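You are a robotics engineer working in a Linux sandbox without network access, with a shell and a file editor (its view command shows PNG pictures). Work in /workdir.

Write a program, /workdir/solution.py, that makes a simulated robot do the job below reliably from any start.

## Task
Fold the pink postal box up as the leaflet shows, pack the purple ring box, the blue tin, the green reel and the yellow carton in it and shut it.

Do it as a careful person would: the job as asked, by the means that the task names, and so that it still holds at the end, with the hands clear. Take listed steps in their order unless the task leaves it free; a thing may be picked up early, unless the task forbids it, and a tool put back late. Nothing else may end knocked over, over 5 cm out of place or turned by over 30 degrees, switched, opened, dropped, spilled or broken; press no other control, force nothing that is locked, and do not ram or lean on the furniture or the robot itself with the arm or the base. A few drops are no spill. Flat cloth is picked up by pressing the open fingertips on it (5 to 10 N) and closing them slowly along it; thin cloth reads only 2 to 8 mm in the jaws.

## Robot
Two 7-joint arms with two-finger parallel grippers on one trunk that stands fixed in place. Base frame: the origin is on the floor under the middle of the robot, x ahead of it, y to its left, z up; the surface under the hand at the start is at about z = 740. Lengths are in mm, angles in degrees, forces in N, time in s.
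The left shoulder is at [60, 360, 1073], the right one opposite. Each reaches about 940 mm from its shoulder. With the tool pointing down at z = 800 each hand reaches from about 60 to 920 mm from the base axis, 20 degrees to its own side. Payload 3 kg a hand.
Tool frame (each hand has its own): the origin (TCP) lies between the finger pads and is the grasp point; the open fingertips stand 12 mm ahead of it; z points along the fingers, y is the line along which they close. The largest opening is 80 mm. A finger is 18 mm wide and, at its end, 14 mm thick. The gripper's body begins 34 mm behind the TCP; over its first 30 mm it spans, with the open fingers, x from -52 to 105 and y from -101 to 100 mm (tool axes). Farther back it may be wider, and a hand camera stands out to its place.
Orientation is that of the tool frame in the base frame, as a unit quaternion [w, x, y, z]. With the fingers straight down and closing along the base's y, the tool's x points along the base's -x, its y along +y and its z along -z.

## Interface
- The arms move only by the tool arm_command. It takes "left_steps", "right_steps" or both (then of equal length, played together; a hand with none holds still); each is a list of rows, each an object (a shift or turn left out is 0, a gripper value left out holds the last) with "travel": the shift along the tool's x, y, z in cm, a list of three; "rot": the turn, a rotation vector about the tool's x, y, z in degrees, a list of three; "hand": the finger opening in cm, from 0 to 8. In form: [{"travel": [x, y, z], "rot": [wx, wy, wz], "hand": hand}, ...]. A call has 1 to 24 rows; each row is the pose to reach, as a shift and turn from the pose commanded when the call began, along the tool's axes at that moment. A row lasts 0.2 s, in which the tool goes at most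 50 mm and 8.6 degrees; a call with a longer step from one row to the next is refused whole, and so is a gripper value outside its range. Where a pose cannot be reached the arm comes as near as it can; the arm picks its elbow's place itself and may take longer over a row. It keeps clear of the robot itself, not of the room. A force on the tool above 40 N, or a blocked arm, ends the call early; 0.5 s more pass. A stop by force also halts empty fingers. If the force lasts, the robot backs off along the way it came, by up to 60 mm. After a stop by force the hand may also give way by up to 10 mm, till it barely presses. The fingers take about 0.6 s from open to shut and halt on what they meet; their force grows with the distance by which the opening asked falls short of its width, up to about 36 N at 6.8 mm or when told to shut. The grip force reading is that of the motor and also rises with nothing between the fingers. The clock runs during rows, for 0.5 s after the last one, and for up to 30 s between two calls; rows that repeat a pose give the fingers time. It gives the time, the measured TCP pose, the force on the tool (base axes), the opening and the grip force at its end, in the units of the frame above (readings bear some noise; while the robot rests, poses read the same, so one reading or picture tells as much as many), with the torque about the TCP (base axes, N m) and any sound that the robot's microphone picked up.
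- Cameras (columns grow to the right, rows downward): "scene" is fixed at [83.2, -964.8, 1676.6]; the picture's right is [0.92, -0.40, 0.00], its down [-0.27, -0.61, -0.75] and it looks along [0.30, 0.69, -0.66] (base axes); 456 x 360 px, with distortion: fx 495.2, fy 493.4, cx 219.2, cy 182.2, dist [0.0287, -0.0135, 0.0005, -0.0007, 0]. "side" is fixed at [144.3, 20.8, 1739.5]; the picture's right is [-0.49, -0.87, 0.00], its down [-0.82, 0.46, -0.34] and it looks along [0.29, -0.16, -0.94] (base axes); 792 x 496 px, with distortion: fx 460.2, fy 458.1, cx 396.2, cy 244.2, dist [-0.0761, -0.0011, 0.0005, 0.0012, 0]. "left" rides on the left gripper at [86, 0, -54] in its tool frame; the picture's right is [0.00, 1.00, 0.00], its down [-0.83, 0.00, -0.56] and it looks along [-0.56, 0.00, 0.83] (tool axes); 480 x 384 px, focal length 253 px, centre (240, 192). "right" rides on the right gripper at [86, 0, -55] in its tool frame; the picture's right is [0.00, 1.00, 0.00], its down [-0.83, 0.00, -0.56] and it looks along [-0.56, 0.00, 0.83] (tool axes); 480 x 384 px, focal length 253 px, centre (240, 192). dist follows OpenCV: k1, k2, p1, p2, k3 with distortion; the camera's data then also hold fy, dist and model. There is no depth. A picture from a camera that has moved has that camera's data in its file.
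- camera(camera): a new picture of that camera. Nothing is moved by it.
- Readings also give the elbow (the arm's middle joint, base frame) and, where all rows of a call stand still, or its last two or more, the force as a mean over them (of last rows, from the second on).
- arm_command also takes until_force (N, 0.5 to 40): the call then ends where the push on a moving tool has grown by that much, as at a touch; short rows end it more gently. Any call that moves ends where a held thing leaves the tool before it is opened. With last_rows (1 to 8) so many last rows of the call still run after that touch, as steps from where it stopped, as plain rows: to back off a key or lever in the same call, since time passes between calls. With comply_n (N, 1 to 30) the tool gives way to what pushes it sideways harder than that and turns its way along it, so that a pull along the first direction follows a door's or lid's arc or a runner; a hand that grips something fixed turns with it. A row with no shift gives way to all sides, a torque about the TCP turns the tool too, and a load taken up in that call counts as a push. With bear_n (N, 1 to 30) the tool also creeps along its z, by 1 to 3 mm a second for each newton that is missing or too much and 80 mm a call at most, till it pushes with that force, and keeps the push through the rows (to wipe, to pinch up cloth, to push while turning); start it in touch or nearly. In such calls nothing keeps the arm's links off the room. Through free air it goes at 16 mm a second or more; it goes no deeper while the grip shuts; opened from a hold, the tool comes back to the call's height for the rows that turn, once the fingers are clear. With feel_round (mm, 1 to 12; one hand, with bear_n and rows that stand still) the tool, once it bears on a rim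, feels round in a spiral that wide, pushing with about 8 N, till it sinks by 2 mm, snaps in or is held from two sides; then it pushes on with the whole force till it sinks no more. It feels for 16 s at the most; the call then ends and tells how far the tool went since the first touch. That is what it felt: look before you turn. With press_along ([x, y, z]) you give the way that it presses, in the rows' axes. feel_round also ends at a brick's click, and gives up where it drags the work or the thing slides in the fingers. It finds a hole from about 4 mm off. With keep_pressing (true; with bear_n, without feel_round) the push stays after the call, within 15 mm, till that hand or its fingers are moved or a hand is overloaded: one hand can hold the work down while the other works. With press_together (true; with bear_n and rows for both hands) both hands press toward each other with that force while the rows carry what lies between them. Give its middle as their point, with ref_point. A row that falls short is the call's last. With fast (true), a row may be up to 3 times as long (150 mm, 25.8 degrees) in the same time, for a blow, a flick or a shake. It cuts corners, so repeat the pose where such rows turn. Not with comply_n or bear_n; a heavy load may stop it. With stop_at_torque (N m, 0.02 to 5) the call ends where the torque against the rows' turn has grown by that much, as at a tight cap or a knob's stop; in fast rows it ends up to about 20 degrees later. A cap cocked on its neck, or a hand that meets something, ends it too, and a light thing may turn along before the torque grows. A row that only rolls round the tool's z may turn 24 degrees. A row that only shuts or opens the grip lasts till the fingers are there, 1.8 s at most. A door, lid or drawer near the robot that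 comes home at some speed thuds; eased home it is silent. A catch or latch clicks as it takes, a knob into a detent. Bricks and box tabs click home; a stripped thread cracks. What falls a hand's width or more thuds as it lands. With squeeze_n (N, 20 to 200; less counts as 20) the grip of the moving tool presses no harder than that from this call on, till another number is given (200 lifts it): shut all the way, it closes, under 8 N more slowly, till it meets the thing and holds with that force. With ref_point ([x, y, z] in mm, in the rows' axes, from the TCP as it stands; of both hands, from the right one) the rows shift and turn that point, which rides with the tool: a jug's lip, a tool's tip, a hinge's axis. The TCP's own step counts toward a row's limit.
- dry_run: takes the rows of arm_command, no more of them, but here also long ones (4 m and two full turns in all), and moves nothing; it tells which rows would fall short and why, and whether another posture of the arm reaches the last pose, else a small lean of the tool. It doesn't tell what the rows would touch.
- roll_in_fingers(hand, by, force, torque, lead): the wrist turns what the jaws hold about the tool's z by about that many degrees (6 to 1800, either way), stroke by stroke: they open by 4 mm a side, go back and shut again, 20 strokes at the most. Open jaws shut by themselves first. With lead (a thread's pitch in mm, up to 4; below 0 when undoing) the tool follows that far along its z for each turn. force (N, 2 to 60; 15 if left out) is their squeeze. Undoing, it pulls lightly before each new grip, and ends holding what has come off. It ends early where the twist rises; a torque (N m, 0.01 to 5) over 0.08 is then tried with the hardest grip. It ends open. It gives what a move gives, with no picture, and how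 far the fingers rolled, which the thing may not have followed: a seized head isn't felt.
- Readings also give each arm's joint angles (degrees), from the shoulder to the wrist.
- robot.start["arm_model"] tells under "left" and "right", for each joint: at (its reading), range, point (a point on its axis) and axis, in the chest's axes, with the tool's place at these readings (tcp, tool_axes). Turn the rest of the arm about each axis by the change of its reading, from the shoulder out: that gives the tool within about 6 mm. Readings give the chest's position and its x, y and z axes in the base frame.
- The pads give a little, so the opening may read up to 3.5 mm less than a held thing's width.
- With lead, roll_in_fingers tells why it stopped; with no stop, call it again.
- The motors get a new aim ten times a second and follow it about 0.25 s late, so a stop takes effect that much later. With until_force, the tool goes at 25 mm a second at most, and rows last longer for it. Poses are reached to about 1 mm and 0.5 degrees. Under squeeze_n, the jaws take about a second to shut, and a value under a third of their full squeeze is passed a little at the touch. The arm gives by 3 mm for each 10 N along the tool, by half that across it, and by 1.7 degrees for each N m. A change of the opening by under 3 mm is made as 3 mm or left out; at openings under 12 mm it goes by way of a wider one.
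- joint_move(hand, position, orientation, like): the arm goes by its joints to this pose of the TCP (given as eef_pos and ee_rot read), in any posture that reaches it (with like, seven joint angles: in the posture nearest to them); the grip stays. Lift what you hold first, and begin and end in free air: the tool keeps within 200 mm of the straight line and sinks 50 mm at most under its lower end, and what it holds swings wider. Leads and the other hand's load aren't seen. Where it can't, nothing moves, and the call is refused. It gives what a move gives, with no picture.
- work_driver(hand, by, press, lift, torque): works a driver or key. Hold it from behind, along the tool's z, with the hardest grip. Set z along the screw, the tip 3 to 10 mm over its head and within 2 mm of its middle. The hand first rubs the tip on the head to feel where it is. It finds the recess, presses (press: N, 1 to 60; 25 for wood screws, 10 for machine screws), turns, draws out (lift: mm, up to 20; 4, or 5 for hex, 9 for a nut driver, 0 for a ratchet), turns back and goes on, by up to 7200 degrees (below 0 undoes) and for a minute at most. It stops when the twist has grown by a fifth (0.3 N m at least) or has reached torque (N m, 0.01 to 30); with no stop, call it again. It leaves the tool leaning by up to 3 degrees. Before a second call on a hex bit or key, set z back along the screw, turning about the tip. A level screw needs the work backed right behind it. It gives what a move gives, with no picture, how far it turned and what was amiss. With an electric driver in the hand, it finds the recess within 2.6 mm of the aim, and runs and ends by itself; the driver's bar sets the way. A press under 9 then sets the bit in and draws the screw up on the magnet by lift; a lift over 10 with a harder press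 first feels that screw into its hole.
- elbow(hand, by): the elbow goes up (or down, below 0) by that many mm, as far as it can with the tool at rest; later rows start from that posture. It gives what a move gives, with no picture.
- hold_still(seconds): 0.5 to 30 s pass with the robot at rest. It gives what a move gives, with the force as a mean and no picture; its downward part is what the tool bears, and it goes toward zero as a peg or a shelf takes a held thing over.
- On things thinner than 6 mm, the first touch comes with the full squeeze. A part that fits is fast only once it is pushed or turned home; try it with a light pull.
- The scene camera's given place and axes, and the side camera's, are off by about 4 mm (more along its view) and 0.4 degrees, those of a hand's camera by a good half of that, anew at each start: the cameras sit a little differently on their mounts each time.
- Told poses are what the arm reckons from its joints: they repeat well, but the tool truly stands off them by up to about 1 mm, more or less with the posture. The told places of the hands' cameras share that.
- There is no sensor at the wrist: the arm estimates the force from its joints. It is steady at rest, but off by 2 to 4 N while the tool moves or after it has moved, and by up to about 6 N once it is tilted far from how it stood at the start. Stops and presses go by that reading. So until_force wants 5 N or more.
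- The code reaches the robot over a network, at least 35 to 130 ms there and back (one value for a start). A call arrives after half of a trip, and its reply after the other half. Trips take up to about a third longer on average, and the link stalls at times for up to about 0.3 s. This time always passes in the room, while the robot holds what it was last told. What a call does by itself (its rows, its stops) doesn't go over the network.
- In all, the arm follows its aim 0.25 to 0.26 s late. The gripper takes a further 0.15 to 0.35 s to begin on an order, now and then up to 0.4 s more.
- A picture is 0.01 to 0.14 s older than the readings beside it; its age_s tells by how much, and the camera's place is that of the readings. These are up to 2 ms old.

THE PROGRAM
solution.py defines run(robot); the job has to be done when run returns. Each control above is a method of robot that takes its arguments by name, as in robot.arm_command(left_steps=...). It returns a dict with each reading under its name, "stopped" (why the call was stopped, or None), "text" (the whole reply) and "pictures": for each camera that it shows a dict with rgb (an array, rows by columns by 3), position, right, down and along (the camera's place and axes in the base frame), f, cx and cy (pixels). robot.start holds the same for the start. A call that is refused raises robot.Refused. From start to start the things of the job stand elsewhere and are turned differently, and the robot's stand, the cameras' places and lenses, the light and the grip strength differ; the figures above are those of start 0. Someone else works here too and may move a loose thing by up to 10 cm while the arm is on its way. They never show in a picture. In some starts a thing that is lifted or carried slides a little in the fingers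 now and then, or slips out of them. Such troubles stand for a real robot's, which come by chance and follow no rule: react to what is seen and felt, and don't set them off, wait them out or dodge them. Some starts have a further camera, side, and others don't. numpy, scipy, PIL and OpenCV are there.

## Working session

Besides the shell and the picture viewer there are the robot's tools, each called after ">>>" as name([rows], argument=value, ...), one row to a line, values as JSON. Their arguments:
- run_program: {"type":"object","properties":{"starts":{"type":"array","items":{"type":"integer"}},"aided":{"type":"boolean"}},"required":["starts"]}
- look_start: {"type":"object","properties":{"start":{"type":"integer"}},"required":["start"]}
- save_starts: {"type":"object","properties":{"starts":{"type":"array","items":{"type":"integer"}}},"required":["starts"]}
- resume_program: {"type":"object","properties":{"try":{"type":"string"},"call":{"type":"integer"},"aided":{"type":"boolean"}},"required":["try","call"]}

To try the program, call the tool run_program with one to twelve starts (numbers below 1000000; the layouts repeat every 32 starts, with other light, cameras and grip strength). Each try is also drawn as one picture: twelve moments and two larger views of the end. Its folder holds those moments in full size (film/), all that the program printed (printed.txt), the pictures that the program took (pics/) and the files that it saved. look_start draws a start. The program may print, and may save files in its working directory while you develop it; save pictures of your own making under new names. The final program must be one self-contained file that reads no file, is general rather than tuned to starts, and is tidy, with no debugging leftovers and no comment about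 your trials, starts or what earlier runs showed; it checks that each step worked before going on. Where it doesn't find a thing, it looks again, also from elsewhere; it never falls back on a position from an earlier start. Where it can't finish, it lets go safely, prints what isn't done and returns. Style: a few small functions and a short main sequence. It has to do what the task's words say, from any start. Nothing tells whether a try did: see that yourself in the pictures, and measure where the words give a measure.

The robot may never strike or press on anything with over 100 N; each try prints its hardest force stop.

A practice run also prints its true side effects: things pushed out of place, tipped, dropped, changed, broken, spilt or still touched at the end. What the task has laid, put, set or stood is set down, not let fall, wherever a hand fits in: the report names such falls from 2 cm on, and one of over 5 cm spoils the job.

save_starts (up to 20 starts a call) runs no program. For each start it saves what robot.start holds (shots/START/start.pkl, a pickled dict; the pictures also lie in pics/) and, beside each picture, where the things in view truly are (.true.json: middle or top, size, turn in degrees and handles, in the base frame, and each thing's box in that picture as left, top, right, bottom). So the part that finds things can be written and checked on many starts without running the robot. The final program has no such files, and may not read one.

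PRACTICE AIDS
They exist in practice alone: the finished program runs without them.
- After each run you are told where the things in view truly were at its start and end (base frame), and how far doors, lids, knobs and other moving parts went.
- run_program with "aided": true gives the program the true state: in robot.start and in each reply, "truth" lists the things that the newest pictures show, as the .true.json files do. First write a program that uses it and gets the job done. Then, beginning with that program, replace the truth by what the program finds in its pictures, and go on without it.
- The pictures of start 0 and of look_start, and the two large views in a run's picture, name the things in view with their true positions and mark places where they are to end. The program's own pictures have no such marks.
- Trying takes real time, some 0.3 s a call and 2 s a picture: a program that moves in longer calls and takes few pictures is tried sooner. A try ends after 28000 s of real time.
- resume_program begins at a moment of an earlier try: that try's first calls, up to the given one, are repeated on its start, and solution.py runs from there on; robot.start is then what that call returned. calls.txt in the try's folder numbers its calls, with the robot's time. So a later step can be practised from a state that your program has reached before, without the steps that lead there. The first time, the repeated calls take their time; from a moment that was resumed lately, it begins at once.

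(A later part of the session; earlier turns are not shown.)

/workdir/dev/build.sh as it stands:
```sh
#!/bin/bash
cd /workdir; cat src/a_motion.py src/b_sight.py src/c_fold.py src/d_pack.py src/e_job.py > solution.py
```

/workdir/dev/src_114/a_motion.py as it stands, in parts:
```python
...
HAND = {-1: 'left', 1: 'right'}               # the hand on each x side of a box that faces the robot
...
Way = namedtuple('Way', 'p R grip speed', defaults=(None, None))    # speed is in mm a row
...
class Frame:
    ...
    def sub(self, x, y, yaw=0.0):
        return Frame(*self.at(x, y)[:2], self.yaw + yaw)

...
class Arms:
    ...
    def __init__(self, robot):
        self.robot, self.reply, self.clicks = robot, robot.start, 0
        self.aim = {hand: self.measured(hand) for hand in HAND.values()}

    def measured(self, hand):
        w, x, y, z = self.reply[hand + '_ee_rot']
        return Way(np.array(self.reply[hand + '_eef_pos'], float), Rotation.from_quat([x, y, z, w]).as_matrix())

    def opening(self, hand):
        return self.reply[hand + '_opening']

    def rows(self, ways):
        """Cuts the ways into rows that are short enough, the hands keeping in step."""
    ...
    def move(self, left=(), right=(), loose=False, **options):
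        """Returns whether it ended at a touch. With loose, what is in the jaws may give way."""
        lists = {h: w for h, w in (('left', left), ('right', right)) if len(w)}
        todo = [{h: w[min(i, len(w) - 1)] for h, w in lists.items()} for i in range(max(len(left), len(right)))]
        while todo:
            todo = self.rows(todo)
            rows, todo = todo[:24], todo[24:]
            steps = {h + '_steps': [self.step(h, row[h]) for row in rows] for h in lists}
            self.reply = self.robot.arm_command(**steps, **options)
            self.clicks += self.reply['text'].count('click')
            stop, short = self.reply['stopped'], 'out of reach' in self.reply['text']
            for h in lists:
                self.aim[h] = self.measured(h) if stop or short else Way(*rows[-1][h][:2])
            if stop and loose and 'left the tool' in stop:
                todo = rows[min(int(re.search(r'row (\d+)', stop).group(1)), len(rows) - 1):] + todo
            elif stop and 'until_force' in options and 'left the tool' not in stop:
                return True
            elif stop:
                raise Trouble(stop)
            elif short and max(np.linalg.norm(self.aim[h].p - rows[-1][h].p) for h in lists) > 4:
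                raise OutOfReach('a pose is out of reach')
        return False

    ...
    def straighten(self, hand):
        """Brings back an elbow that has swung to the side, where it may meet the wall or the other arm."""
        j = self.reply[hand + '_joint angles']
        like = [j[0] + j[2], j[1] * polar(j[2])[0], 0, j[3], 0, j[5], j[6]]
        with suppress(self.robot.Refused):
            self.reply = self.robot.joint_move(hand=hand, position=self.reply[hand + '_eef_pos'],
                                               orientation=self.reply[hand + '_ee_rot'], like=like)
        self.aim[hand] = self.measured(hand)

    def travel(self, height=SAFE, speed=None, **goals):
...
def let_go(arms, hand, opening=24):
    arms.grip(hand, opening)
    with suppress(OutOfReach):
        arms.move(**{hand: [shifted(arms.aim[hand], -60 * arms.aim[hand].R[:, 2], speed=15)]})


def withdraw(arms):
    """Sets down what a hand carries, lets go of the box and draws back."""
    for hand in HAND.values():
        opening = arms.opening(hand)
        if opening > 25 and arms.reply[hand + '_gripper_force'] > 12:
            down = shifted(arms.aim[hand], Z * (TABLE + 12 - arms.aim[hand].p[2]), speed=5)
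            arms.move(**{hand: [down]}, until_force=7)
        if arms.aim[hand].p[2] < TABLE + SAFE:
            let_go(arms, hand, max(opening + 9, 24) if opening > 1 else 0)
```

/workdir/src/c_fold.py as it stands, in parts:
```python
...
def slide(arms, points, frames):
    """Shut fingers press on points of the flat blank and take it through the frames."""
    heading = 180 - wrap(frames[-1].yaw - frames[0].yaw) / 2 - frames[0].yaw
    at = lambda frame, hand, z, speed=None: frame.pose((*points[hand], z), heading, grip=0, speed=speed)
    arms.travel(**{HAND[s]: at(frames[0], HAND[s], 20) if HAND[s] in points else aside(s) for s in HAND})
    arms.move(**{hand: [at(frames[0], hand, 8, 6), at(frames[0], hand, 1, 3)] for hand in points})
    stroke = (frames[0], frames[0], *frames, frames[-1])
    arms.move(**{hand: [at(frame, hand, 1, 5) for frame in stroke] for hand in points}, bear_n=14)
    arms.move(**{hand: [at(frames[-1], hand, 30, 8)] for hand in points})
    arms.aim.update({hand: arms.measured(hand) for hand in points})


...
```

```bash
cd /workdir && python3 - <<'E'
import sys; sys.path.insert(0,'dev')
from ed import sub
sub('a_motion.py',
'''        self.robot, self.reply, self.clicks = robot, robot.start, 0
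        self.aim = {hand: self.measured(hand) for hand in HAND.values()}
''','''        self.robot, self.reply, self.clicks, self.aim = robot, robot.start, 0, {}
        self.settle()
''',
'''    def opening(self, hand):''','''    def settle(self, hands=HAND.values()):
        """Takes the measured poses for the commanded ones, as the robot does with both hands at any stop."""
        self.aim.update({hand: self.measured(hand) for hand in hands})

    def opening(self, hand):''',
'''            for h in lists:
                self.aim[h] = self.measured(h) if stop or short else Way(*rows[-1][h][:2])
''','''            self.aim.update({h: Way(*rows[-1][h][:2]) for h in lists})
            if stop or short:
                self.settle(HAND.values() if stop else lists)
''',
'''like=like)
        self.aim[hand] = self.measured(hand)
''','''like=like)
        self.settle([hand])
''',
'''            let_go(arms, hand, max(opening + 9, 24) if opening > 1 else 0)
''','''            let_go(arms, hand, max(opening + 9, 24) if opening > 1 else 0)
    arms.settle()
''')
sub('c_fold.py',"    arms.aim.update({hand: arms.measured(hand) for hand in points})\n","    arms.settle(points)\n")
E
bash dev/build.sh; python3 -c "import ast;ast.parse(open('solution.py').read())"; awk 'length>120' solution.py; sed -n 95,150p solution.py
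```

```text
class Arms:
    """Plays lists of poses on one or both arms."""

    def __init__(self, robot):
        self.robot, self.reply, self.clicks, self.aim = robot, robot.start, 0, {}
        self.settle()

    def measured(self, hand):
        w, x, y, z = self.reply[hand + '_ee_rot']
        return Way(np.array(self.reply[hand + '_eef_pos'], float), Rotation.from_quat([x, y, z, w]).as_matrix())

    def settle(self, hands=HAND.values()):
        """Takes the measured poses for the commanded ones, as the robot does with both hands at any stop."""
        self.aim.update({hand: self.measured(hand) for hand in hands})

    def opening(self, hand):
        return self.reply[hand + '_opening']

    def rows(self, ways):
        """Cuts the ways into rows that are short enough, the hands keeping in step."""
        rows, last = [], self.aim
        for goals in ways:
            spins = {h: Rotation.from_matrix(last[h].R.T @ w.R).as_rotvec() for h, w in goals.items()}
            lengths = [np.linalg.norm(w.p - last[h].p) / (w.speed or 45) for h, w in goals.items()]
            lengths += [np.linalg.norm(spin) / np.radians(8) for spin in spins.values()]
            count = max(1, int(np.ceil(max(lengths) - 1e-6)))
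            rows += [{h: w._replace(p=last[h].p + (w.p - last[h].p) * k, R=last[h].R @ turn(spins[h], np.degrees(k)))
                      for h, w in goals.items()} for k in np.arange(1, count + 1) / count]
            last = goals
        return rows

    def step(self, hand, way):
        p, R = self.aim[hand][:2]
        step = {'travel': ((way.p - p) @ R / 10).tolist(),
                'rot': np.degrees(Rotation.from_matrix(R.T @ way.R).as_rotvec()).tolist()}
        return step if way.grip is None else {**step, 'hand': float(np.clip(way.grip, 0, 80)) / 10}

    def move(self, left=(), right=(), loose=False, **options):
        """Returns whether it ended at a touch. With loose, what is in the jaws may give way."""
        lists = {h: w for h, w in (('left', left), ('right', right)) if len(w)}
        todo = [{h: w[min(i, len(w) - 1)] for h, w in lists.items()} for i in range(max(len(left), len(right)))]
        while todo:
            todo = self.rows(todo)
            rows, todo = todo[:24], todo[24:]
            steps = {h + '_steps': [self.step(h, row[h]) for row in rows] for h in lists}
            self.reply = self.robot.arm_command(**steps, **options)
            self.clicks += self.reply['text'].count('click')
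            stop, short = self.reply['stopped'], 'out of reach' in self.reply['text']
            self.aim.update({h: Way(*rows[-1][h][:2]) for h in lists})
            if stop or short:
                self.settle(HAND.values() if stop else lists)
            if stop and loose and 'left the tool' in stop:
                todo = rows[min(int(re.search(r'row (\d+)', stop).group(1)), len(rows) - 1):] + todo
            elif stop and 'until_force' in options and 'left the tool' not in stop:
                return True
```

>>> run_program(starts=[1016,1018,1019,1020,1021,1022,1023,1024,1025,1026,1027])

```text
start 1016: the program ran to its end; ended at 1016 s after 402 calls; force stops 0; side effects: none; picture: runs/127_start1016/film.png
truly, at the start (base frame, mm): pink postal box middle [526.0, -56.0, 741.0], turned -91.0 degrees; purple ring box middle [663.0, 149.0, 755.0], turned -1.0 degrees; pink postal box inside top [528.0, -56.0, 743.0], turned -91.0 degrees; blue tin middle [442.0, 159.0, 751.0], turned -95.0 degrees; green reel middle [584.0, -327.0, 750.0], turned 133.0 degrees; yellow carton middle [425.0, -323.0, 751.0], turned -119.0 degrees; pink postal box right side middle [524.0, -174.0, 741.0], turned to 0.0 degrees (shut 90.0, open 0.0); pink postal box right front ear middle [434.0, -172.0, 741.0], turned to -0.0 degrees (shut 90.0, open 0.0); pink postal box right back ear middle [611.0, -175.0, 741.0], turned to 0.0 degrees (shut 90.0, open 0.0); pink postal box right lid wing middle [698.0, -167.0, 741.0], turned to 0.0 degrees (shut 90.0, open 0.0); pink postal box left back ear middle [616.0, 61.0, 741.0], turned to 0.0 degrees (shut 90.0, open 0.0); pink postal box left side middle [529.0, 63.0, 741.0], turned to 0.0 degrees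 (shut 90.0, open 0.0); pink postal box front wall middle [438.0, -54.0, 741.0], turned to -0.0 degrees (shut 90.0, open 0.0); pink postal box back wall middle [614.0, -57.0, 741.0], turned to -0.0 degrees (shut 90.0, open 0.0); pink postal box left lid wing middle [702.0, 49.0, 741.0], turned to 0.0 degrees (shut 90.0, open 0.0); pink postal box wall top middle [413.0, -53.0, 741.0], turned to -0.0 degrees (shut 90.0, open 0.0)
truly, at the end (base frame, mm): pink postal box middle [501.0, -40.0, 741.0], turned 0.0 degrees; purple ring box middle [464.0, -7.0, 758.0], turned 91.0 degrees; pink postal box inside top [501.0, -38.0, 743.0], turned 0.0 degrees; blue tin middle [467.0, -59.0, 754.0], turned 28.0 degrees; green reel middle [538.0, -13.0, 753.0], turned -167.0 degrees; yellow carton middle [537.0, -56.0, 754.0], turned 0.0 degrees; pink postal box wall top middle [502.0, -103.0, 785.0], turned to 90.2 degrees (shut 90.0, open 0.0); pink postal box left front ear middle [432.0, -104.0, 763.0], turned to 89.5 degrees (shut 90.0, open 0.0); pink postal box left back ear middle [429.0, 23.0, 763.0], turned to 89.3 degrees (shut 90.0, open 0.0); pink postal box back wall middle [501.0, 28.0, 763.0], turned to 87.2 degrees (shut 90.0, open 0.0); pink postal box front wall middle [502.0, -107.0, 763.0], turned to 89.3 degrees (shut 90.0, open 0.0); pink postal box inner wall middle [502.0, -100.0, 763.0], turned to 88.8 degrees (shut 90.0, open 0.0); pink postal box lid flap middle [502.0, -95.0, 764.0], turned to 85.2 degrees (shut 90.0, open 0.0); pink postal box lid middle [501.0, -33.0, 783.0], turned to 94.3 degrees (shut 90.0, open 0.0); pink postal box left lid wing middle [410.0, -36.0, 767.0], turned to 92.6 degrees (shut 90.0, open 0.0); pink postal box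 right front ear middle [571.0, -103.0, 763.0], turned to 89.5 degrees (shut 90.0, open 0.0)
truly, parts that move: pink postal box right side turns from 90 (shut) to 0 (open) degrees: 0 at the start, 0 to 132.4 on the way, 89.4 at the end; pink postal box right front ear turns from 90 (shut) to 0 (open) degrees: -0 at the start, -0 to 150.4 on the way, 89.5 at the end; pink postal box right back ear turns from 90 (shut) to 0 (open) degrees: 0 at the start, 0 to 151.4 on the way, 89.3 at the end; pink postal box right lid wing turns from 90 (shut) to 0 (open) degrees: 0 at the start, 0 to 168 on the way, 93.8 at the end; pink postal box left back ear turns from 90 (shut) to 0 (open) degrees: 0 at the start, 0 to 152.3 on the way, 89.3 at the end; pink postal box left side turns from 90 (shut) to 0 (open) degrees: 0 at the start, 0 to 132.7 on the way, 89.7 at the end; pink postal box front wall turns from 90 (shut) to 0 (open) degrees: -0 at the start, -0 to 91.5 on the way, 89.3 at the end; pink postal box back wall turns from 90 (shut) to 0 (open) degrees: -0 at the start, -0.1 to 90.6 on the way, 87.2 at the end
Drawing back: stopped in row 8 (right hand): the held thing left the tool; the commanded pose is now the measured one
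The box is folded, packed and shut.

start 1018: the program ran to its end; ended at 988 s after 400 calls; force stops 1, the hardest at 40 N; side effects: none; picture: runs/127_start1018/film.png
truly, at the start (base frame, mm): pink postal box middle [512.0, 18.0, 741.0], turned -89.0 degrees; purple ring box middle [513.0, 344.0, 755.0], turned 49.0 degrees; pink postal box inside top [514.0, 19.0, 743.0], turned -89.0 degrees; blue tin middle [573.0, 216.0, 751.0], turned 174.0 degrees; green reel middle [392.0, -168.0, 750.0], turned -5.0 degrees; yellow carton middle [551.0, -172.0, 751.0], turned -31.0 degrees; pink postal box right back ear middle [601.0, -98.0, 741.0], turned to 0.0 degrees (shut 90.0, open 0.0); pink postal box right lid wing middle [687.0, -87.0, 741.0], turned to 0.0 degrees (shut 90.0, open 0.0); pink postal box right side middle [513.0, -100.0, 741.0], turned to 0.0 degrees (shut 90.0, open 0.0); pink postal box left back ear middle [598.0, 137.0, 741.0], turned to 0.0 degrees (shut 90.0, open 0.0); pink postal box left side middle [510.0, 137.0, 741.0], turned to 0.0 degrees (shut 90.0, open 0.0); pink postal box left lid wing middle [685.0, 129.0, 741.0], turned to 0.0 degrees (shut 90.0, open 0.0); pink postal box lid middle [683.0, 21.0, 741.0], turned to -0.0 degrees (shut 90.0, open 0.0); pink postal box back wall middle [600.0, 20.0, 741.0], turned to -0.0 degrees (shut 90.0, open 0.0); pink postal box right front ear middle [423.0, -101.0, 741.0], turned to -0.0 degrees (shut 90.0, open 0.0); pink postal box lid flap middle [762.0, 22.0, 741.0], turned to 0.0 degrees (shut 90.0, open 0.0)
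truly, at the end (base frame, mm): pink postal box middle [498.0, -40.0, 741.0], turned -1.0 degrees; purple ring box middle [463.0, -7.0, 758.0], turned 179.0 degrees; pink postal box inside top [498.0, -38.0, 743.0], turned -1.0 degrees; blue tin middle [461.0, -60.0, 754.0], turned -84.0 degrees; green reel middle [535.0, -12.0, 753.0], turned 63.0 degrees; yellow carton middle [533.0, -57.0, 754.0], turned 179.0 degrees; pink postal box wall top middle [498.0, -103.0, 785.0], turned to 89.9 degrees (shut 90.0, open 0.0); pink postal box left front ear middle [428.0, -102.0, 763.0], turned to 89.5 degrees (shut 90.0, open 0.0); pink postal box left back ear middle [427.0, 25.0, 763.0], turned to 89.4 degrees (shut 90.0, open 0.0); pink postal box front wall middle [498.0, -106.0, 763.0], turned to 89.3 degrees (shut 90.0, open 0.0); pink postal box back wall middle [499.0, 28.0, 763.0], turned to 87.2 degrees (shut 90.0, open 0.0); pink postal box inner wall middle [498.0, -99.0, 763.0], turned to 89.1 degrees (shut 90.0, open 0.0); pink postal box lid flap middle [498.0, -95.0, 763.0], turned to 84.7 degrees (shut 90.0, open 0.0); pink postal box lid middle [499.0, -33.0, 782.0], turned to 94.8 degrees (shut 90.0, open 0.0); pink postal box left lid wing middle [408.0, -34.0, 766.0], turned to 93.8 degrees (shut 90.0, open 0.0); pink postal box right front ear middle [567.0, -104.0, 763.0], turned to 89.5 degrees (shut 90.0, open 0.0)
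truly, parts that move: pink postal box right back ear turns from 90 (shut) to 0 (open) degrees: 0 at the start, 0 to 150 on the way, 89.4 at the end; pink postal box right lid wing turns from 90 (shut) to 0 (open) degrees: 0 at the start, 0 to 169.6 on the way, 94.4 at the end; pink postal box right side turns from 90 (shut) to 0 (open) degrees: 0 at the start, 0 to 133.4 on the way, 89.5 at the end; pink postal box left back ear turns from 90 (shut) to 0 (open) degrees: 0 at the start, 0 to 153.5 on the way, 89.4 at the end; pink postal box left side turns from 90 (shut) to 0 (open) degrees: 0 at the start, 0 to 132 on the way, 90 at the end; pink postal box left lid wing turns from 90 (shut) to 0 (open) degrees: 0 at the start, 0 to 168.1 on the way, 93.8 at the end; pink postal box lid turns from 90 (shut) to 0 (open) degrees: -0 at the start, -0.1 to 94.8 on the way, 94.8 at the end; pink postal box back wall turns from 90 (shut) to 0 (open) degrees: -0 at the start, -0.2 to 90.6 on the way, 87.2 at the end
Drawing back: the thing is not in the fingers
Drawing back: stopped in row 7 (left hand): the force on the tool passed its limit at 40 N (the readings are from after the stop); the commanded pose is now the measured one
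The box is folded, packed and shut.

start 1019: the program ran to its end; ended at 1017 s after 391 calls; force stops 0; side effects: none; picture: runs/127_start1019/film.png
truly, at the start (base frame, mm): pink postal box middle [584.0, 134.0, 741.0], turned -101.0 degrees; purple ring box middle [779.0, 333.0, 755.0], turned -43.0 degrees; pink postal box inside top [586.0, 134.0, 743.0], turned -101.0 degrees; blue tin middle [560.0, 361.0, 751.0], turned 158.0 degrees; green reel middle [574.0, -98.0, 750.0], turned 113.0 degrees; yellow carton middle [801.0, -105.0, 751.0], turned 117.0 degrees; pink postal box left front ear middle [518.0, 267.0, 741.0], turned to -0.0 degrees (shut 90.0, open 0.0); pink postal box right front ear middle [473.0, 35.0, 741.0], turned to -0.0 degrees (shut 90.0, open 0.0); pink postal box left side middle [606.0, 250.0, 741.0], turned to 0.0 degrees (shut 90.0, open 0.0); pink postal box right side middle [562.0, 18.0, 741.0], turned to 0.0 degrees (shut 90.0, open 0.0); pink postal box left back ear middle [692.0, 233.0, 741.0], turned to 0.0 degrees (shut 90.0, open 0.0); pink postal box right back ear middle [648.0, 2.0, 741.0], turned to 0.0 degrees (shut 90.0, open 0.0); pink postal box front wall middle [497.0, 151.0, 741.0], turned to -0.0 degrees (shut 90.0, open 0.0); pink postal box wall top middle [473.0, 156.0, 741.0], turned to -0.0 degrees (shut 90.0, open 0.0); pink postal box inner wall middle [449.0, 160.0, 741.0], turned to 0.0 degrees (shut 90.0, open 0.0); pink postal box left lid wing middle [775.0, 207.0, 741.0], turned to 0.0 degrees (shut 90.0, open 0.0)
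truly, at the end (base frame, mm): pink postal box middle [510.0, -40.0, 741.0], turned 0.0 degrees; purple ring box middle [474.0, -5.0, 758.0], turned 89.0 degrees; pink postal box inside top [510.0, -39.0, 743.0], turned 0.0 degrees; blue tin middle [474.0, -59.0, 754.0], turned -99.0 degrees; green reel middle [548.0, -5.0, 753.0], turned 175.0 degrees; yellow carton middle [545.0, -57.0, 754.0], turned 179.0 degrees; pink postal box wall top middle [510.0, -104.0, 785.0], turned to 87.5 degrees (shut 90.0, open 0.0); pink postal box left front ear middle [440.0, -103.0, 763.0], turned to 89.5 degrees (shut 90.0, open 0.0); pink postal box left back ear middle [438.0, 24.0, 763.0], turned to 89.3 degrees (shut 90.0, open 0.0); pink postal box front wall middle [510.0, -107.0, 763.0], turned to 89.3 degrees (shut 90.0, open 0.0); pink postal box back wall middle [510.0, 27.0, 763.0], turned to 87.2 degrees (shut 90.0, open 0.0); pink postal box inner wall middle [510.0, -100.0, 764.0], turned to 91.6 degrees (shut 90.0, open 0.0); pink postal box lid flap middle [510.0, -95.0, 762.0], turned to 84.3 degrees (shut 90.0, open 0.0); pink postal box lid middle [510.0, -33.0, 782.0], turned to 95.2 degrees (shut 90.0, open 0.0); pink postal box left lid wing middle [419.0, -35.0, 766.0], turned to 94.2 degrees (shut 90.0, open 0.0); pink postal box right front ear middle [579.0, -104.0, 763.0], turned to 89.5 degrees (shut 90.0, open 0.0)
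truly, parts that move: pink postal box left front ear turns from 90 (shut) to 0 (open) degrees: -0 at the start, -0 to 152.5 on the way, 89.5 at the end; pink postal box right front ear turns from 90 (shut) to 0 (open) degrees: -0 at the start, -0 to 154.9 on the way, 89.5 at the end; pink postal box left side turns from 90 (shut) to 0 (open) degrees: 0 at the start, 0 to 132.9 on the way, 90 at the end; pink postal box right side turns from 90 (shut) to 0 (open) degrees: 0 at the start, 0 to 133.3 on the way, 89.6 at the end; pink postal box left back ear turns from 90 (shut) to 0 (open) degrees: 0 at the start, 0 to 154.7 on the way, 89.3 at the end; pink postal box right back ear turns from 90 (shut) to 0 (open) degrees: 0 at the start, 0 to 152.7 on the way, 89.4 at the end; pink postal box front wall turns from 90 (shut) to 0 (open) degrees: -0 at the start, -0 to 91.5 on the way, 89.3 at the end; pink postal box wall top turns from 90 (shut) to 0 (open) degrees: -0 at the start, -0 to 87.9 on the way, 87.5 at the end
Drawing back: a finger landed on something
The box is folded, packed and shut.

start 1020: the program ran to its end; ended at 972 s after 367 calls; force stops 1, the hardest at 40 N; side effects: none; picture: runs/127_start1020/film.png
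truly, at the start (base frame, mm): pink postal box middle [513.0, 78.0, 741.0], turned -89.0 degrees; purple ring box middle [757.0, 338.0, 755.0], turned -99.0 degrees; pink postal box inside top [514.0, 78.0, 743.0], turned -89.0 degrees; blue tin middle [435.0, 341.0, 751.0], turned -50.0 degrees; green reel middle [679.0, -207.0, 750.0], turned -158.0 degrees; yellow carton middle [491.0, -124.0, 751.0], turned -118.0 degrees; pink postal box right back ear middle [601.0, -39.0, 741.0], turned to 0.0 degrees (shut 90.0, open 0.0); pink postal box right side middle [514.0, -40.0, 741.0], turned to 0.0 degrees (shut 90.0, open 0.0); pink postal box right lid wing middle [688.0, -28.0, 741.0], turned to 0.0 degrees (shut 90.0, open 0.0); pink postal box right front ear middle [424.0, -41.0, 741.0], turned to -0.0 degrees (shut 90.0, open 0.0); pink postal box back wall middle [601.0, 79.0, 741.0], turned to -0.0 degrees (shut 90.0, open 0.0); pink postal box left side middle [512.0, 196.0, 741.0], turned to 0.0 degrees (shut 90.0, open 0.0); pink postal box lid middle [684.0, 80.0, 741.0], turned to -0.0 degrees (shut 90.0, open 0.0); pink postal box left back ear middle [599.0, 197.0, 741.0], turned to 0.0 degrees (shut 90.0, open 0.0); pink postal box left front ear middle [421.0, 195.0, 741.0], turned to -0.0 degrees (shut 90.0, open 0.0); leaflet middle [925.0, -55.0, 873.0], turned -91.0 degrees
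truly, at the end (base frame, mm): pink postal box middle [498.0, -38.0, 741.0], turned 0.0 degrees; purple ring box middle [463.0, -4.0, 758.0], turned 0.0 degrees; pink postal box inside top [498.0, -36.0, 743.0], turned 0.0 degrees; blue tin middle [463.0, -57.0, 754.0], turned 47.0 degrees; green reel middle [536.0, -10.0, 753.0], turned -86.0 degrees; yellow carton middle [534.0, -53.0, 754.0], turned 0.0 degrees; pink postal box wall top middle [498.0, -102.0, 785.0], turned to 89.7 degrees (shut 90.0, open 0.0); pink postal box left front ear middle [429.0, -102.0, 763.0], turned to 89.5 degrees (shut 90.0, open 0.0); pink postal box left back ear middle [426.0, 25.0, 763.0], turned to 89.3 degrees (shut 90.0, open 0.0); pink postal box front wall middle [498.0, -105.0, 763.0], turned to 89.3 degrees (shut 90.0, open 0.0); pink postal box back wall middle [498.0, 29.0, 763.0], turned to 87.2 degrees (shut 90.0, open 0.0); pink postal box inner wall middle [498.0, -98.0, 763.0], turned to 89.4 degrees (shut 90.0, open 0.0); pink postal box lid flap middle [498.0, -93.0, 764.0], turned to 85.0 degrees (shut 90.0, open 0.0); pink postal box lid middle [498.0, -31.0, 783.0], turned to 94.5 degrees (shut 90.0, open 0.0); pink postal box left lid wing middle [408.0, -34.0, 767.0], turned to 94.7 degrees (shut 90.0, open 0.0); pink postal box right front ear middle [568.0, -101.0, 763.0], turned to 89.5 degrees (shut 90.0, open 0.0)
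truly, parts that move: pink postal box right back ear turns from 90 (shut) to 0 (open) degrees: 0 at the start, 0 to 153.1 on the way, 89.4 at the end; pink postal box right side turns from 90 (shut) to 0 (open) degrees: 0 at the start, 0 to 132.4 on the way, 89.4 at the end; pink postal box right lid wing turns from 90 (shut) to 0 (open) degrees: 0 at the start, 0 to 164.6 on the way, 92 at the end; pink postal box right front ear turns from 90 (shut) to 0 (open) degrees: -0 at the start, -0 to 153.9 on the way, 89.5 at the end; pink postal box back wall turns from 90 (shut) to 0 (open) degrees: -0 at the start, -0.2 to 90.6 on the way, 87.2 at the end; pink postal box left side turns from 90 (shut) to 0 (open) degrees: 0 at the start, 0 to 133.6 on the way, 89.8 at the end; pink postal box lid turns from 90 (shut) to 0 (open) degrees: -0 at the start, -0.2 to 94.5 on the way, 94.5 at the end; pink postal box left back ear turns from 90 (shut) to 0 (open) degrees: 0 at the start, 0 to 154.4 on the way, 89.3 at the end
Drawing back: stopped in row 9 (right hand): the force on the tool passed its limit at 40 N (the readings are from after the stop); the commanded pose is now the measured one
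The box is folded, packed and shut.

start 1021: the program ran to its end; ended at 1007 s after 428 calls; force stops 0; side effects: none; picture: runs/127_start1021/film.png
truly, at the start (base frame, mm): pink postal box middle [593.0, -1.0, 741.0], turned -103.0 degrees; purple ring box middle [597.0, 196.0, 755.0], turned 174.0 degrees; pink postal box inside top [595.0, -2.0, 743.0], turned -103.0 degrees; blue tin middle [742.0, 238.0, 751.0], turned 77.0 degrees; green reel middle [536.0, -200.0, 750.0], turned 108.0 degrees; yellow carton middle [724.0, -290.0, 751.0], turned -62.0 degrees; pink postal box left front ear middle [532.0, 134.0, 741.0], turned to -0.0 degrees (shut 90.0, open 0.0); pink postal box left side middle [620.0, 114.0, 741.0], turned to 0.0 degrees (shut 90.0, open 0.0); pink postal box left back ear middle [705.0, 94.0, 741.0], turned to 0.0 degrees (shut 90.0, open 0.0); pink postal box wall top middle [483.0, 24.0, 741.0], turned to -0.0 degrees (shut 90.0, open 0.0); pink postal box front wall middle [507.0, 18.0, 741.0], turned to -0.0 degrees (shut 90.0, open 0.0); pink postal box inner wall middle [459.0, 29.0, 741.0], turned to 0.0 degrees (shut 90.0, open 0.0); pink postal box right side middle [567.0, -117.0, 741.0], turned to 0.0 degrees (shut 90.0, open 0.0); pink postal box right back ear middle [652.0, -136.0, 741.0], turned to 0.0 degrees (shut 90.0, open 0.0); pink postal box right front ear middle [479.0, -96.0, 741.0], turned to -0.0 degrees (shut 90.0, open 0.0); pink postal box right lid wing middle [739.0, -145.0, 741.0], turned to 0.0 degrees (shut 90.0, open 0.0)
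truly, at the end (base frame, mm): pink postal box middle [508.0, -38.0, 741.0], turned -90.0 degrees; purple ring box middle [544.0, -3.0, 758.0], turned -90.0 degrees; pink postal box inside top [509.0, -38.0, 743.0], turned -90.0 degrees; blue tin middle [580.0, 241.0, 762.0], turned 161.0 degrees; green reel middle [519.0, -425.0, 750.0], turned 103.0 degrees; yellow carton middle [669.0, -424.0, 751.0], turned -90.0 degrees; pink postal box right lid wing middle [650.0, -130.0, 818.0], turned to 94.4 degrees (shut 90.0, open 0.0); pink postal box right side middle [507.0, -135.0, 763.0], turned to 89.1 degrees (shut 90.0, open 0.0); pink postal box left lid wing middle [651.0, 52.0, 819.0], turned to 93.2 degrees (shut 90.0, open 0.0); pink postal box lid flap middle [703.0, -40.0, 857.0], turned to 68.4 degrees (shut 90.0, open 0.0); pink postal box right back ear middle [572.0, -111.0, 763.0], turned to 87.7 degrees (shut 90.0, open 0.0); pink postal box right front ear middle [444.0, -108.0, 763.0], turned to 89.5 degrees (shut 90.0, open 0.0); pink postal box lid middle [658.0, -39.0, 804.0], turned to -0.0 degrees (shut 90.0, open 0.0); pink postal box wall top middle [444.0, -38.0, 785.0], turned to 90.0 degrees (shut 90.0, open 0.0); pink postal box left side middle [508.0, 58.0, 763.0], turned to 90.0 degrees (shut 90.0, open 0.0); pink postal box left back ear middle [573.0, 33.0, 763.0], turned to 87.3 degrees (shut 90.0, open 0.0)
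truly, parts that move: pink postal box left front ear turns from 90 (shut) to 0 (open) degrees: -0 at the start, -0 to 154.2 on the way, 89.5 at the end; pink postal box left side turns from 90 (shut) to 0 (open) degrees: 0 at the start, 0 to 131.3 on the way, 90 at the end; pink postal box left back ear turns from 90 (shut) to 0 (open) degrees: 0 at the start, 0 to 152.3 on the way, 87.3 at the end; pink postal box wall top turns from 90 (shut) to 0 (open) degrees: -0 at the start, -0 to 90 on the way, 90 at the end; pink postal box front wall turns from 90 (shut) to 0 (open) degrees: -0 at the start, -0 to 91.7 on the way, 89.3 at the end; pink postal box inner wall turns from 90 (shut) to 0 (open) degrees: 0 at the start, 0 to 110 on the way, 89.1 at the end; pink postal box right side turns from 90 (shut) to 0 (open) degrees: 0 at the start, 0 to 133.2 on the way, 89.1 at the end; pink postal box right back ear turns from 90 (shut) to 0 (open) degrees: 0 at the start, 0 to 153 on the way, 87.7 at the end
Drawing back: the thing is not in the fingers
Drawing back: stopped in row 6 (right hand): the held thing left the tool; the commanded pose is now the measured one
Drawing back: stopped in row 12 (left hand): the held thing left the tool; the commanded pose is now the measured one
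Drawing back: the thing is not in the fingers
Drawing back: the thing is not in the fingers
Drawing back: the thing is not in the fingers
Drawing back: the thing is not in the fingers
Not done: pack the things, shut the lid (it is not right after 5 tries).

start 1022: the program ran to its end; ended at 947 s after 367 calls; force stops 0; side effects: none; picture: runs/127_start1022/film.png
truly, at the start (base frame, mm): pink postal box middle [605.0, 4.0, 741.0], turned -66.0 degrees; purple ring box middle [470.0, 244.0, 755.0], turned -16.0 degrees; pink postal box inside top [606.0, 5.0, 743.0], turned -66.0 degrees; blue tin middle [698.0, 272.0, 751.0], turned -146.0 degrees; green reel middle [566.0, -213.0, 750.0], turned 3.0 degrees; yellow carton middle [553.0, -348.0, 751.0], turned 128.0 degrees; pink postal box left side middle [556.0, 112.0, 741.0], turned to 0.0 degrees (shut 90.0, open 0.0); pink postal box right front ear middle [571.0, -141.0, 741.0], turned to -0.0 degrees (shut 90.0, open 0.0); pink postal box left front ear middle [474.0, 74.0, 741.0], turned to -0.0 degrees (shut 90.0, open 0.0); pink postal box right side middle [653.0, -104.0, 741.0], turned to 0.0 degrees (shut 90.0, open 0.0); pink postal box left back ear middle [636.0, 148.0, 741.0], turned to 0.0 degrees (shut 90.0, open 0.0); pink postal box front wall middle [524.0, -32.0, 741.0], turned to -0.0 degrees (shut 90.0, open 0.0); pink postal box wall top middle [502.0, -42.0, 741.0], turned to -0.0 degrees (shut 90.0, open 0.0); pink postal box right back ear middle [733.0, -67.0, 741.0], turned to 0.0 degrees (shut 90.0, open 0.0); pink postal box inner wall middle [479.0, -52.0, 741.0], turned to 0.0 degrees (shut 90.0, open 0.0); pink postal box left lid wing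 middle [719.0, 174.0, 741.0], turned to 0.0 degrees (shut 90.0, open 0.0)
truly, at the end (base frame, mm): pink postal box middle [513.0, -40.0, 741.0], turned 0.0 degrees; purple ring box middle [479.0, -6.0, 758.0], turned 90.0 degrees; pink postal box inside top [513.0, -39.0, 743.0], turned 0.0 degrees; blue tin middle [476.0, -59.0, 754.0], turned -45.0 degrees; pink postal box wall top middle [513.0, -104.0, 784.0], turned to 90.8 degrees (shut 90.0, open 0.0); pink postal box left front ear middle [443.0, -103.0, 763.0], turned to 89.5 degrees (shut 90.0, open 0.0); pink postal box left back ear middle [441.0, 24.0, 763.0], turned to 89.3 degrees (shut 90.0, open 0.0); pink postal box front wall middle [512.0, -107.0, 763.0], turned to 89.3 degrees (shut 90.0, open 0.0); pink postal box back wall middle [513.0, 27.0, 763.0], turned to 87.2 degrees (shut 90.0, open 0.0); pink postal box inner wall middle [513.0, -100.0, 763.0], turned to 88.3 degrees (shut 90.0, open 0.0); pink postal box lid flap middle [513.0, -95.0, 764.0], turned to 85.3 degrees (shut 90.0, open 0.0); pink postal box lid middle [513.0, -33.0, 783.0], turned to 94.2 degrees (shut 90.0, open 0.0); pink postal box right front ear middle [582.0, -104.0, 763.0], turned to 89.5 degrees (shut 90.0, open 0.0); pink postal box left lid wing middle [422.0, -35.0, 767.0], turned to 94.1 degrees (shut 90.0, open 0.0); pink postal box right back ear middle [585.0, 23.0, 763.0], turned to 89.3 degrees (shut 90.0, open 0.0); pink postal box left side middle [416.0, -40.0, 763.0], turned to 89.7 degrees (shut 90.0, open 0.0)
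truly, parts that move: pink postal box left side turns from 90 (shut) to 0 (open) degrees: 0 at the start, 0 to 132.6 on the way, 89.7 at the end; pink postal box right front ear turns from 90 (shut) to 0 (open) degrees: -0 at the start, -0 to 151.4 on the way, 89.5 at the end; pink postal box left front ear turns from 90 (shut) to 0 (open) degrees: -0 at the start, -0 to 152.8 on the way, 89.5 at the end; pink postal box right side turns from 90 (shut) to 0 (open) degrees: 0 at the start, 0 to 133.2 on the way, 89.4 at the end; pink postal box left back ear turns from 90 (shut) to 0 (open) degrees: 0 at the start, 0 to 150.5 on the way, 89.3 at the end; pink postal box front wall turns from 90 (shut) to 0 (open) degrees: -0 at the start, -0 to 91.7 on the way, 89.3 at the end; pink postal box wall top turns from 90 (shut) to 0 (open) degrees: -0 at the start, -0 to 91.1 on the way, 90.8 at the end; pink postal box right back ear turns from 90 (shut) to 0 (open) degrees: 0 at the start, 0 to 151.5 on the way, 89.3 at the end
The box is folded, packed and shut.

start 1023: the program ran to its end; ended at 996 s after 404 calls; force stops 0; side effects: none; picture: runs/127_start1023/film.png
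truly, at the start (base frame, mm): pink postal box middle [610.0, 4.0, 741.0], turned -66.0 degrees; purple ring box middle [631.0, 290.0, 755.0], turned -140.0 degrees; pink postal box inside top [611.0, 5.0, 743.0], turned -66.0 degrees; blue tin middle [516.0, 243.0, 751.0], turned 153.0 degrees; green reel middle [659.0, -208.0, 750.0], turned 102.0 degrees; yellow carton middle [646.0, -296.0, 751.0], turned -158.0 degrees; pink postal box left back ear middle [641.0, 148.0, 741.0], turned to 0.0 degrees (shut 90.0, open 0.0); pink postal box left lid wing middle [724.0, 174.0, 741.0], turned to 0.0 degrees (shut 90.0, open 0.0); pink postal box left side middle [561.0, 112.0, 741.0], turned to 0.0 degrees (shut 90.0, open 0.0); pink postal box right front ear middle [575.0, -140.0, 741.0], turned to -0.0 degrees (shut 90.0, open 0.0); pink postal box back wall middle [690.0, 41.0, 741.0], turned to -0.0 degrees (shut 90.0, open 0.0); pink postal box left front ear middle [479.0, 75.0, 741.0], turned to -0.0 degrees (shut 90.0, open 0.0); pink postal box lid middle [766.0, 74.0, 741.0], turned to -0.0 degrees (shut 90.0, open 0.0); pink postal box lid flap middle [838.0, 107.0, 741.0], turned to 0.0 degrees (shut 90.0, open 0.0); pink postal box right side middle [658.0, -103.0, 741.0], turned to 0.0 degrees (shut 90.0, open 0.0); pink postal box inner wall middle [484.0, -52.0, 741.0], turned to 0.0 degrees (shut 90.0, open 0.0)
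truly, at the end (base frame, mm): pink postal box middle [512.0, -40.0, 741.0], turned 0.0 degrees; purple ring box middle [475.0, -5.0, 758.0], turned 0.0 degrees; pink postal box inside top [512.0, -39.0, 743.0], turned 0.0 degrees; blue tin middle [476.0, -56.0, 754.0], turned -100.0 degrees; green reel middle [549.0, -12.0, 753.0], turned 128.0 degrees; pink postal box wall top middle [512.0, -104.0, 785.0], turned to 89.7 degrees (shut 90.0, open 0.0); pink postal box left front ear middle [442.0, -104.0, 763.0], turned to 89.5 degrees (shut 90.0, open 0.0); pink postal box left back ear middle [440.0, 23.0, 763.0], turned to 89.3 degrees (shut 90.0, open 0.0); pink postal box front wall middle [512.0, -107.0, 763.0], turned to 89.3 degrees (shut 90.0, open 0.0); pink postal box back wall middle [512.0, 27.0, 763.0], turned to 87.1 degrees (shut 90.0, open 0.0); pink postal box lid flap middle [512.0, -96.0, 766.0], turned to 85.9 degrees (shut 90.0, open 0.0); pink postal box inner wall middle [512.0, -100.0, 763.0], turned to 89.4 degrees (shut 90.0, open 0.0); pink postal box lid middle [512.0, -33.0, 784.0], turned to 93.5 degrees (shut 90.0, open 0.0); pink postal box left lid wing middle [420.0, -36.0, 768.0], turned to 90.7 degrees (shut 90.0, open 0.0); pink postal box right front ear middle [581.0, -104.0, 763.0], turned to 89.5 degrees (shut 90.0, open 0.0); pink postal box right back ear middle [584.0, 23.0, 763.0], turned to 89.3 degrees (shut 90.0, open 0.0)
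truly, parts that move: pink postal box left back ear turns from 90 (shut) to 0 (open) degrees: 0 at the start, 0 to 154.5 on the way, 89.3 at the end; pink postal box left lid wing turns from 90 (shut) to 0 (open) degrees: 0 at the start, 0 to 162.7 on the way, 90.7 at the end; pink postal box left side turns from 90 (shut) to 0 (open) degrees: 0 at the start, 0 to 130.6 on the way, 89.6 at the end; pink postal box right front ear turns from 90 (shut) to 0 (open) degrees: -0 at the start, -0 to 153.3 on the way, 89.5 at the end; pink postal box back wall turns from 90 (shut) to 0 (open) degrees: -0 at the start, -0.2 to 90.6 on the way, 87.1 at the end; pink postal box left front ear turns from 90 (shut) to 0 (open) degrees: -0 at the start, -0 to 154.5 on the way, 89.5 at the end; pink postal box lid turns from 90 (shut) to 0 (open) degrees: -0 at the start, -0.2 to 93.5 on the way, 93.5 at the end; pink postal box lid flap turns from 90 (shut) to 0 (open) degrees: 0 at the start, 0 to 119.5 on the way, 85.9 at the end
Drawing back: the thing is not in the fingers
Drawing back: stopped in row 12 (right hand): the held thing left the tool; the commanded pose is now the measured one
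The box is folded, packed and shut.

start 1024: the program ran to its end; ended at 971 s after 383 calls; force stops 0; side effects: none; picture: runs/127_start1024/film.png
truly, at the start (base frame, mm): pink postal box middle [536.0, 4.0, 741.0], turned 148.0 degrees; purple ring box middle [364.0, 81.0, 755.0], turned -113.0 degrees; pink postal box inside top [536.0, 3.0, 743.0], turned 148.0 degrees; blue tin middle [540.0, 237.0, 751.0], turned 20.0 degrees; green reel middle [668.0, -336.0, 750.0], turned 29.0 degrees; yellow carton middle [492.0, -375.0, 751.0], turned 89.0 degrees; pink postal box left lid wing middle [538.0, -201.0, 741.0], turned to 0.0 degrees (shut 90.0, open 0.0); pink postal box inner wall middle [608.0, 121.0, 741.0], turned to 0.0 degrees (shut 90.0, open 0.0); pink postal box wall top middle [596.0, 100.0, 741.0], turned to -0.0 degrees (shut 90.0, open 0.0); pink postal box lid flap middle [406.0, -209.0, 741.0], turned to 0.0 degrees (shut 90.0, open 0.0); pink postal box front wall middle [583.0, 79.0, 741.0], turned to -0.0 degrees (shut 90.0, open 0.0); pink postal box right front ear middle [483.0, 143.0, 741.0], turned to -0.0 degrees (shut 90.0, open 0.0); pink postal box lid middle [447.0, -142.0, 741.0], turned to -0.0 degrees (shut 90.0, open 0.0); pink postal box left front ear middle [684.0, 19.0, 741.0], turned to -0.0 degrees (shut 90.0, open 0.0); pink postal box left back ear middle [591.0, -132.0, 741.0], turned to 0.0 degrees (shut 90.0, open 0.0); pink postal box right side middle [436.0, 66.0, 741.0], turned to 0.0 degrees (shut 90.0, open 0.0)
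truly, at the end (base frame, mm): pink postal box middle [499.0, -42.0, 741.0], turned 0.0 degrees; purple ring box middle [463.0, -9.0, 758.0], turned 0.0 degrees; pink postal box inside top [499.0, -40.0, 743.0], turned 0.0 degrees; blue tin middle [463.0, -54.0, 754.0], turned 135.0 degrees; green reel middle [535.0, -5.0, 753.0], turned 100.0 degrees; yellow carton middle [536.0, -60.0, 754.0], turned 180.0 degrees; pink postal box wall top middle [499.0, -105.0, 785.0], turned to 89.9 degrees (shut 90.0, open 0.0); pink postal box left front ear middle [429.0, -105.0, 763.0], turned to 89.5 degrees (shut 90.0, open 0.0); pink postal box left back ear middle [427.0, 22.0, 763.0], turned to 89.3 degrees (shut 90.0, open 0.0); pink postal box front wall middle [499.0, -109.0, 763.0], turned to 89.3 degrees (shut 90.0, open 0.0); pink postal box back wall middle [499.0, 26.0, 763.0], turned to 87.1 degrees (shut 90.0, open 0.0); pink postal box lid flap middle [499.0, -97.0, 765.0], turned to 85.8 degrees (shut 90.0, open 0.0); pink postal box inner wall middle [499.0, -102.0, 763.0], turned to 89.2 degrees (shut 90.0, open 0.0); pink postal box lid middle [499.0, -35.0, 784.0], turned to 93.7 degrees (shut 90.0, open 0.0); pink postal box left lid wing middle [408.0, -37.0, 768.0], turned to 93.6 degrees (shut 90.0, open 0.0); pink postal box right front ear middle [569.0, -105.0, 763.0], turned to 89.5 degrees (shut 90.0, open 0.0)
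truly, parts that move: pink postal box left lid wing turns from 90 (shut) to 0 (open) degrees: 0 at the start, 0 to 168.2 on the way, 93.6 at the end; pink postal box inner wall turns from 90 (shut) to 0 (open) degrees: 0 at the start, 0 to 109.7 on the way, 89.2 at the end; pink postal box wall top turns from 90 (shut) to 0 (open) degrees: -0 at the start, -0.1 to 90.3 on the way, 89.9 at the end; pink postal box lid flap turns from 90 (shut) to 0 (open) degrees: 0 at the start, 0 to 119.2 on the way, 85.8 at the end; pink postal box front wall turns from 90 (shut) to 0 (open) degrees: -0 at the start, -0 to 91.6 on the way, 89.3 at the end; pink postal box right front ear turns from 90 (shut) to 0 (open) degrees: -0 at the start, -0.1 to 152.6 on the way, 89.5 at the end; pink postal box lid turns from 90 (shut) to 0 (open) degrees: -0 at the start, -0.1 to 93.7 on the way, 93.7 at the end; pink postal box left front ear turns from 90 (shut) to 0 (open) degrees: -0 at the start, -0.3 to 153.6 on the way, 89.5 at the end
The box is folded, packed and shut.

start 1025: the program ran to its end; ended at 1035 s after 395 calls; force stops 0; side effects: none; picture: runs/127_start1025/film.png
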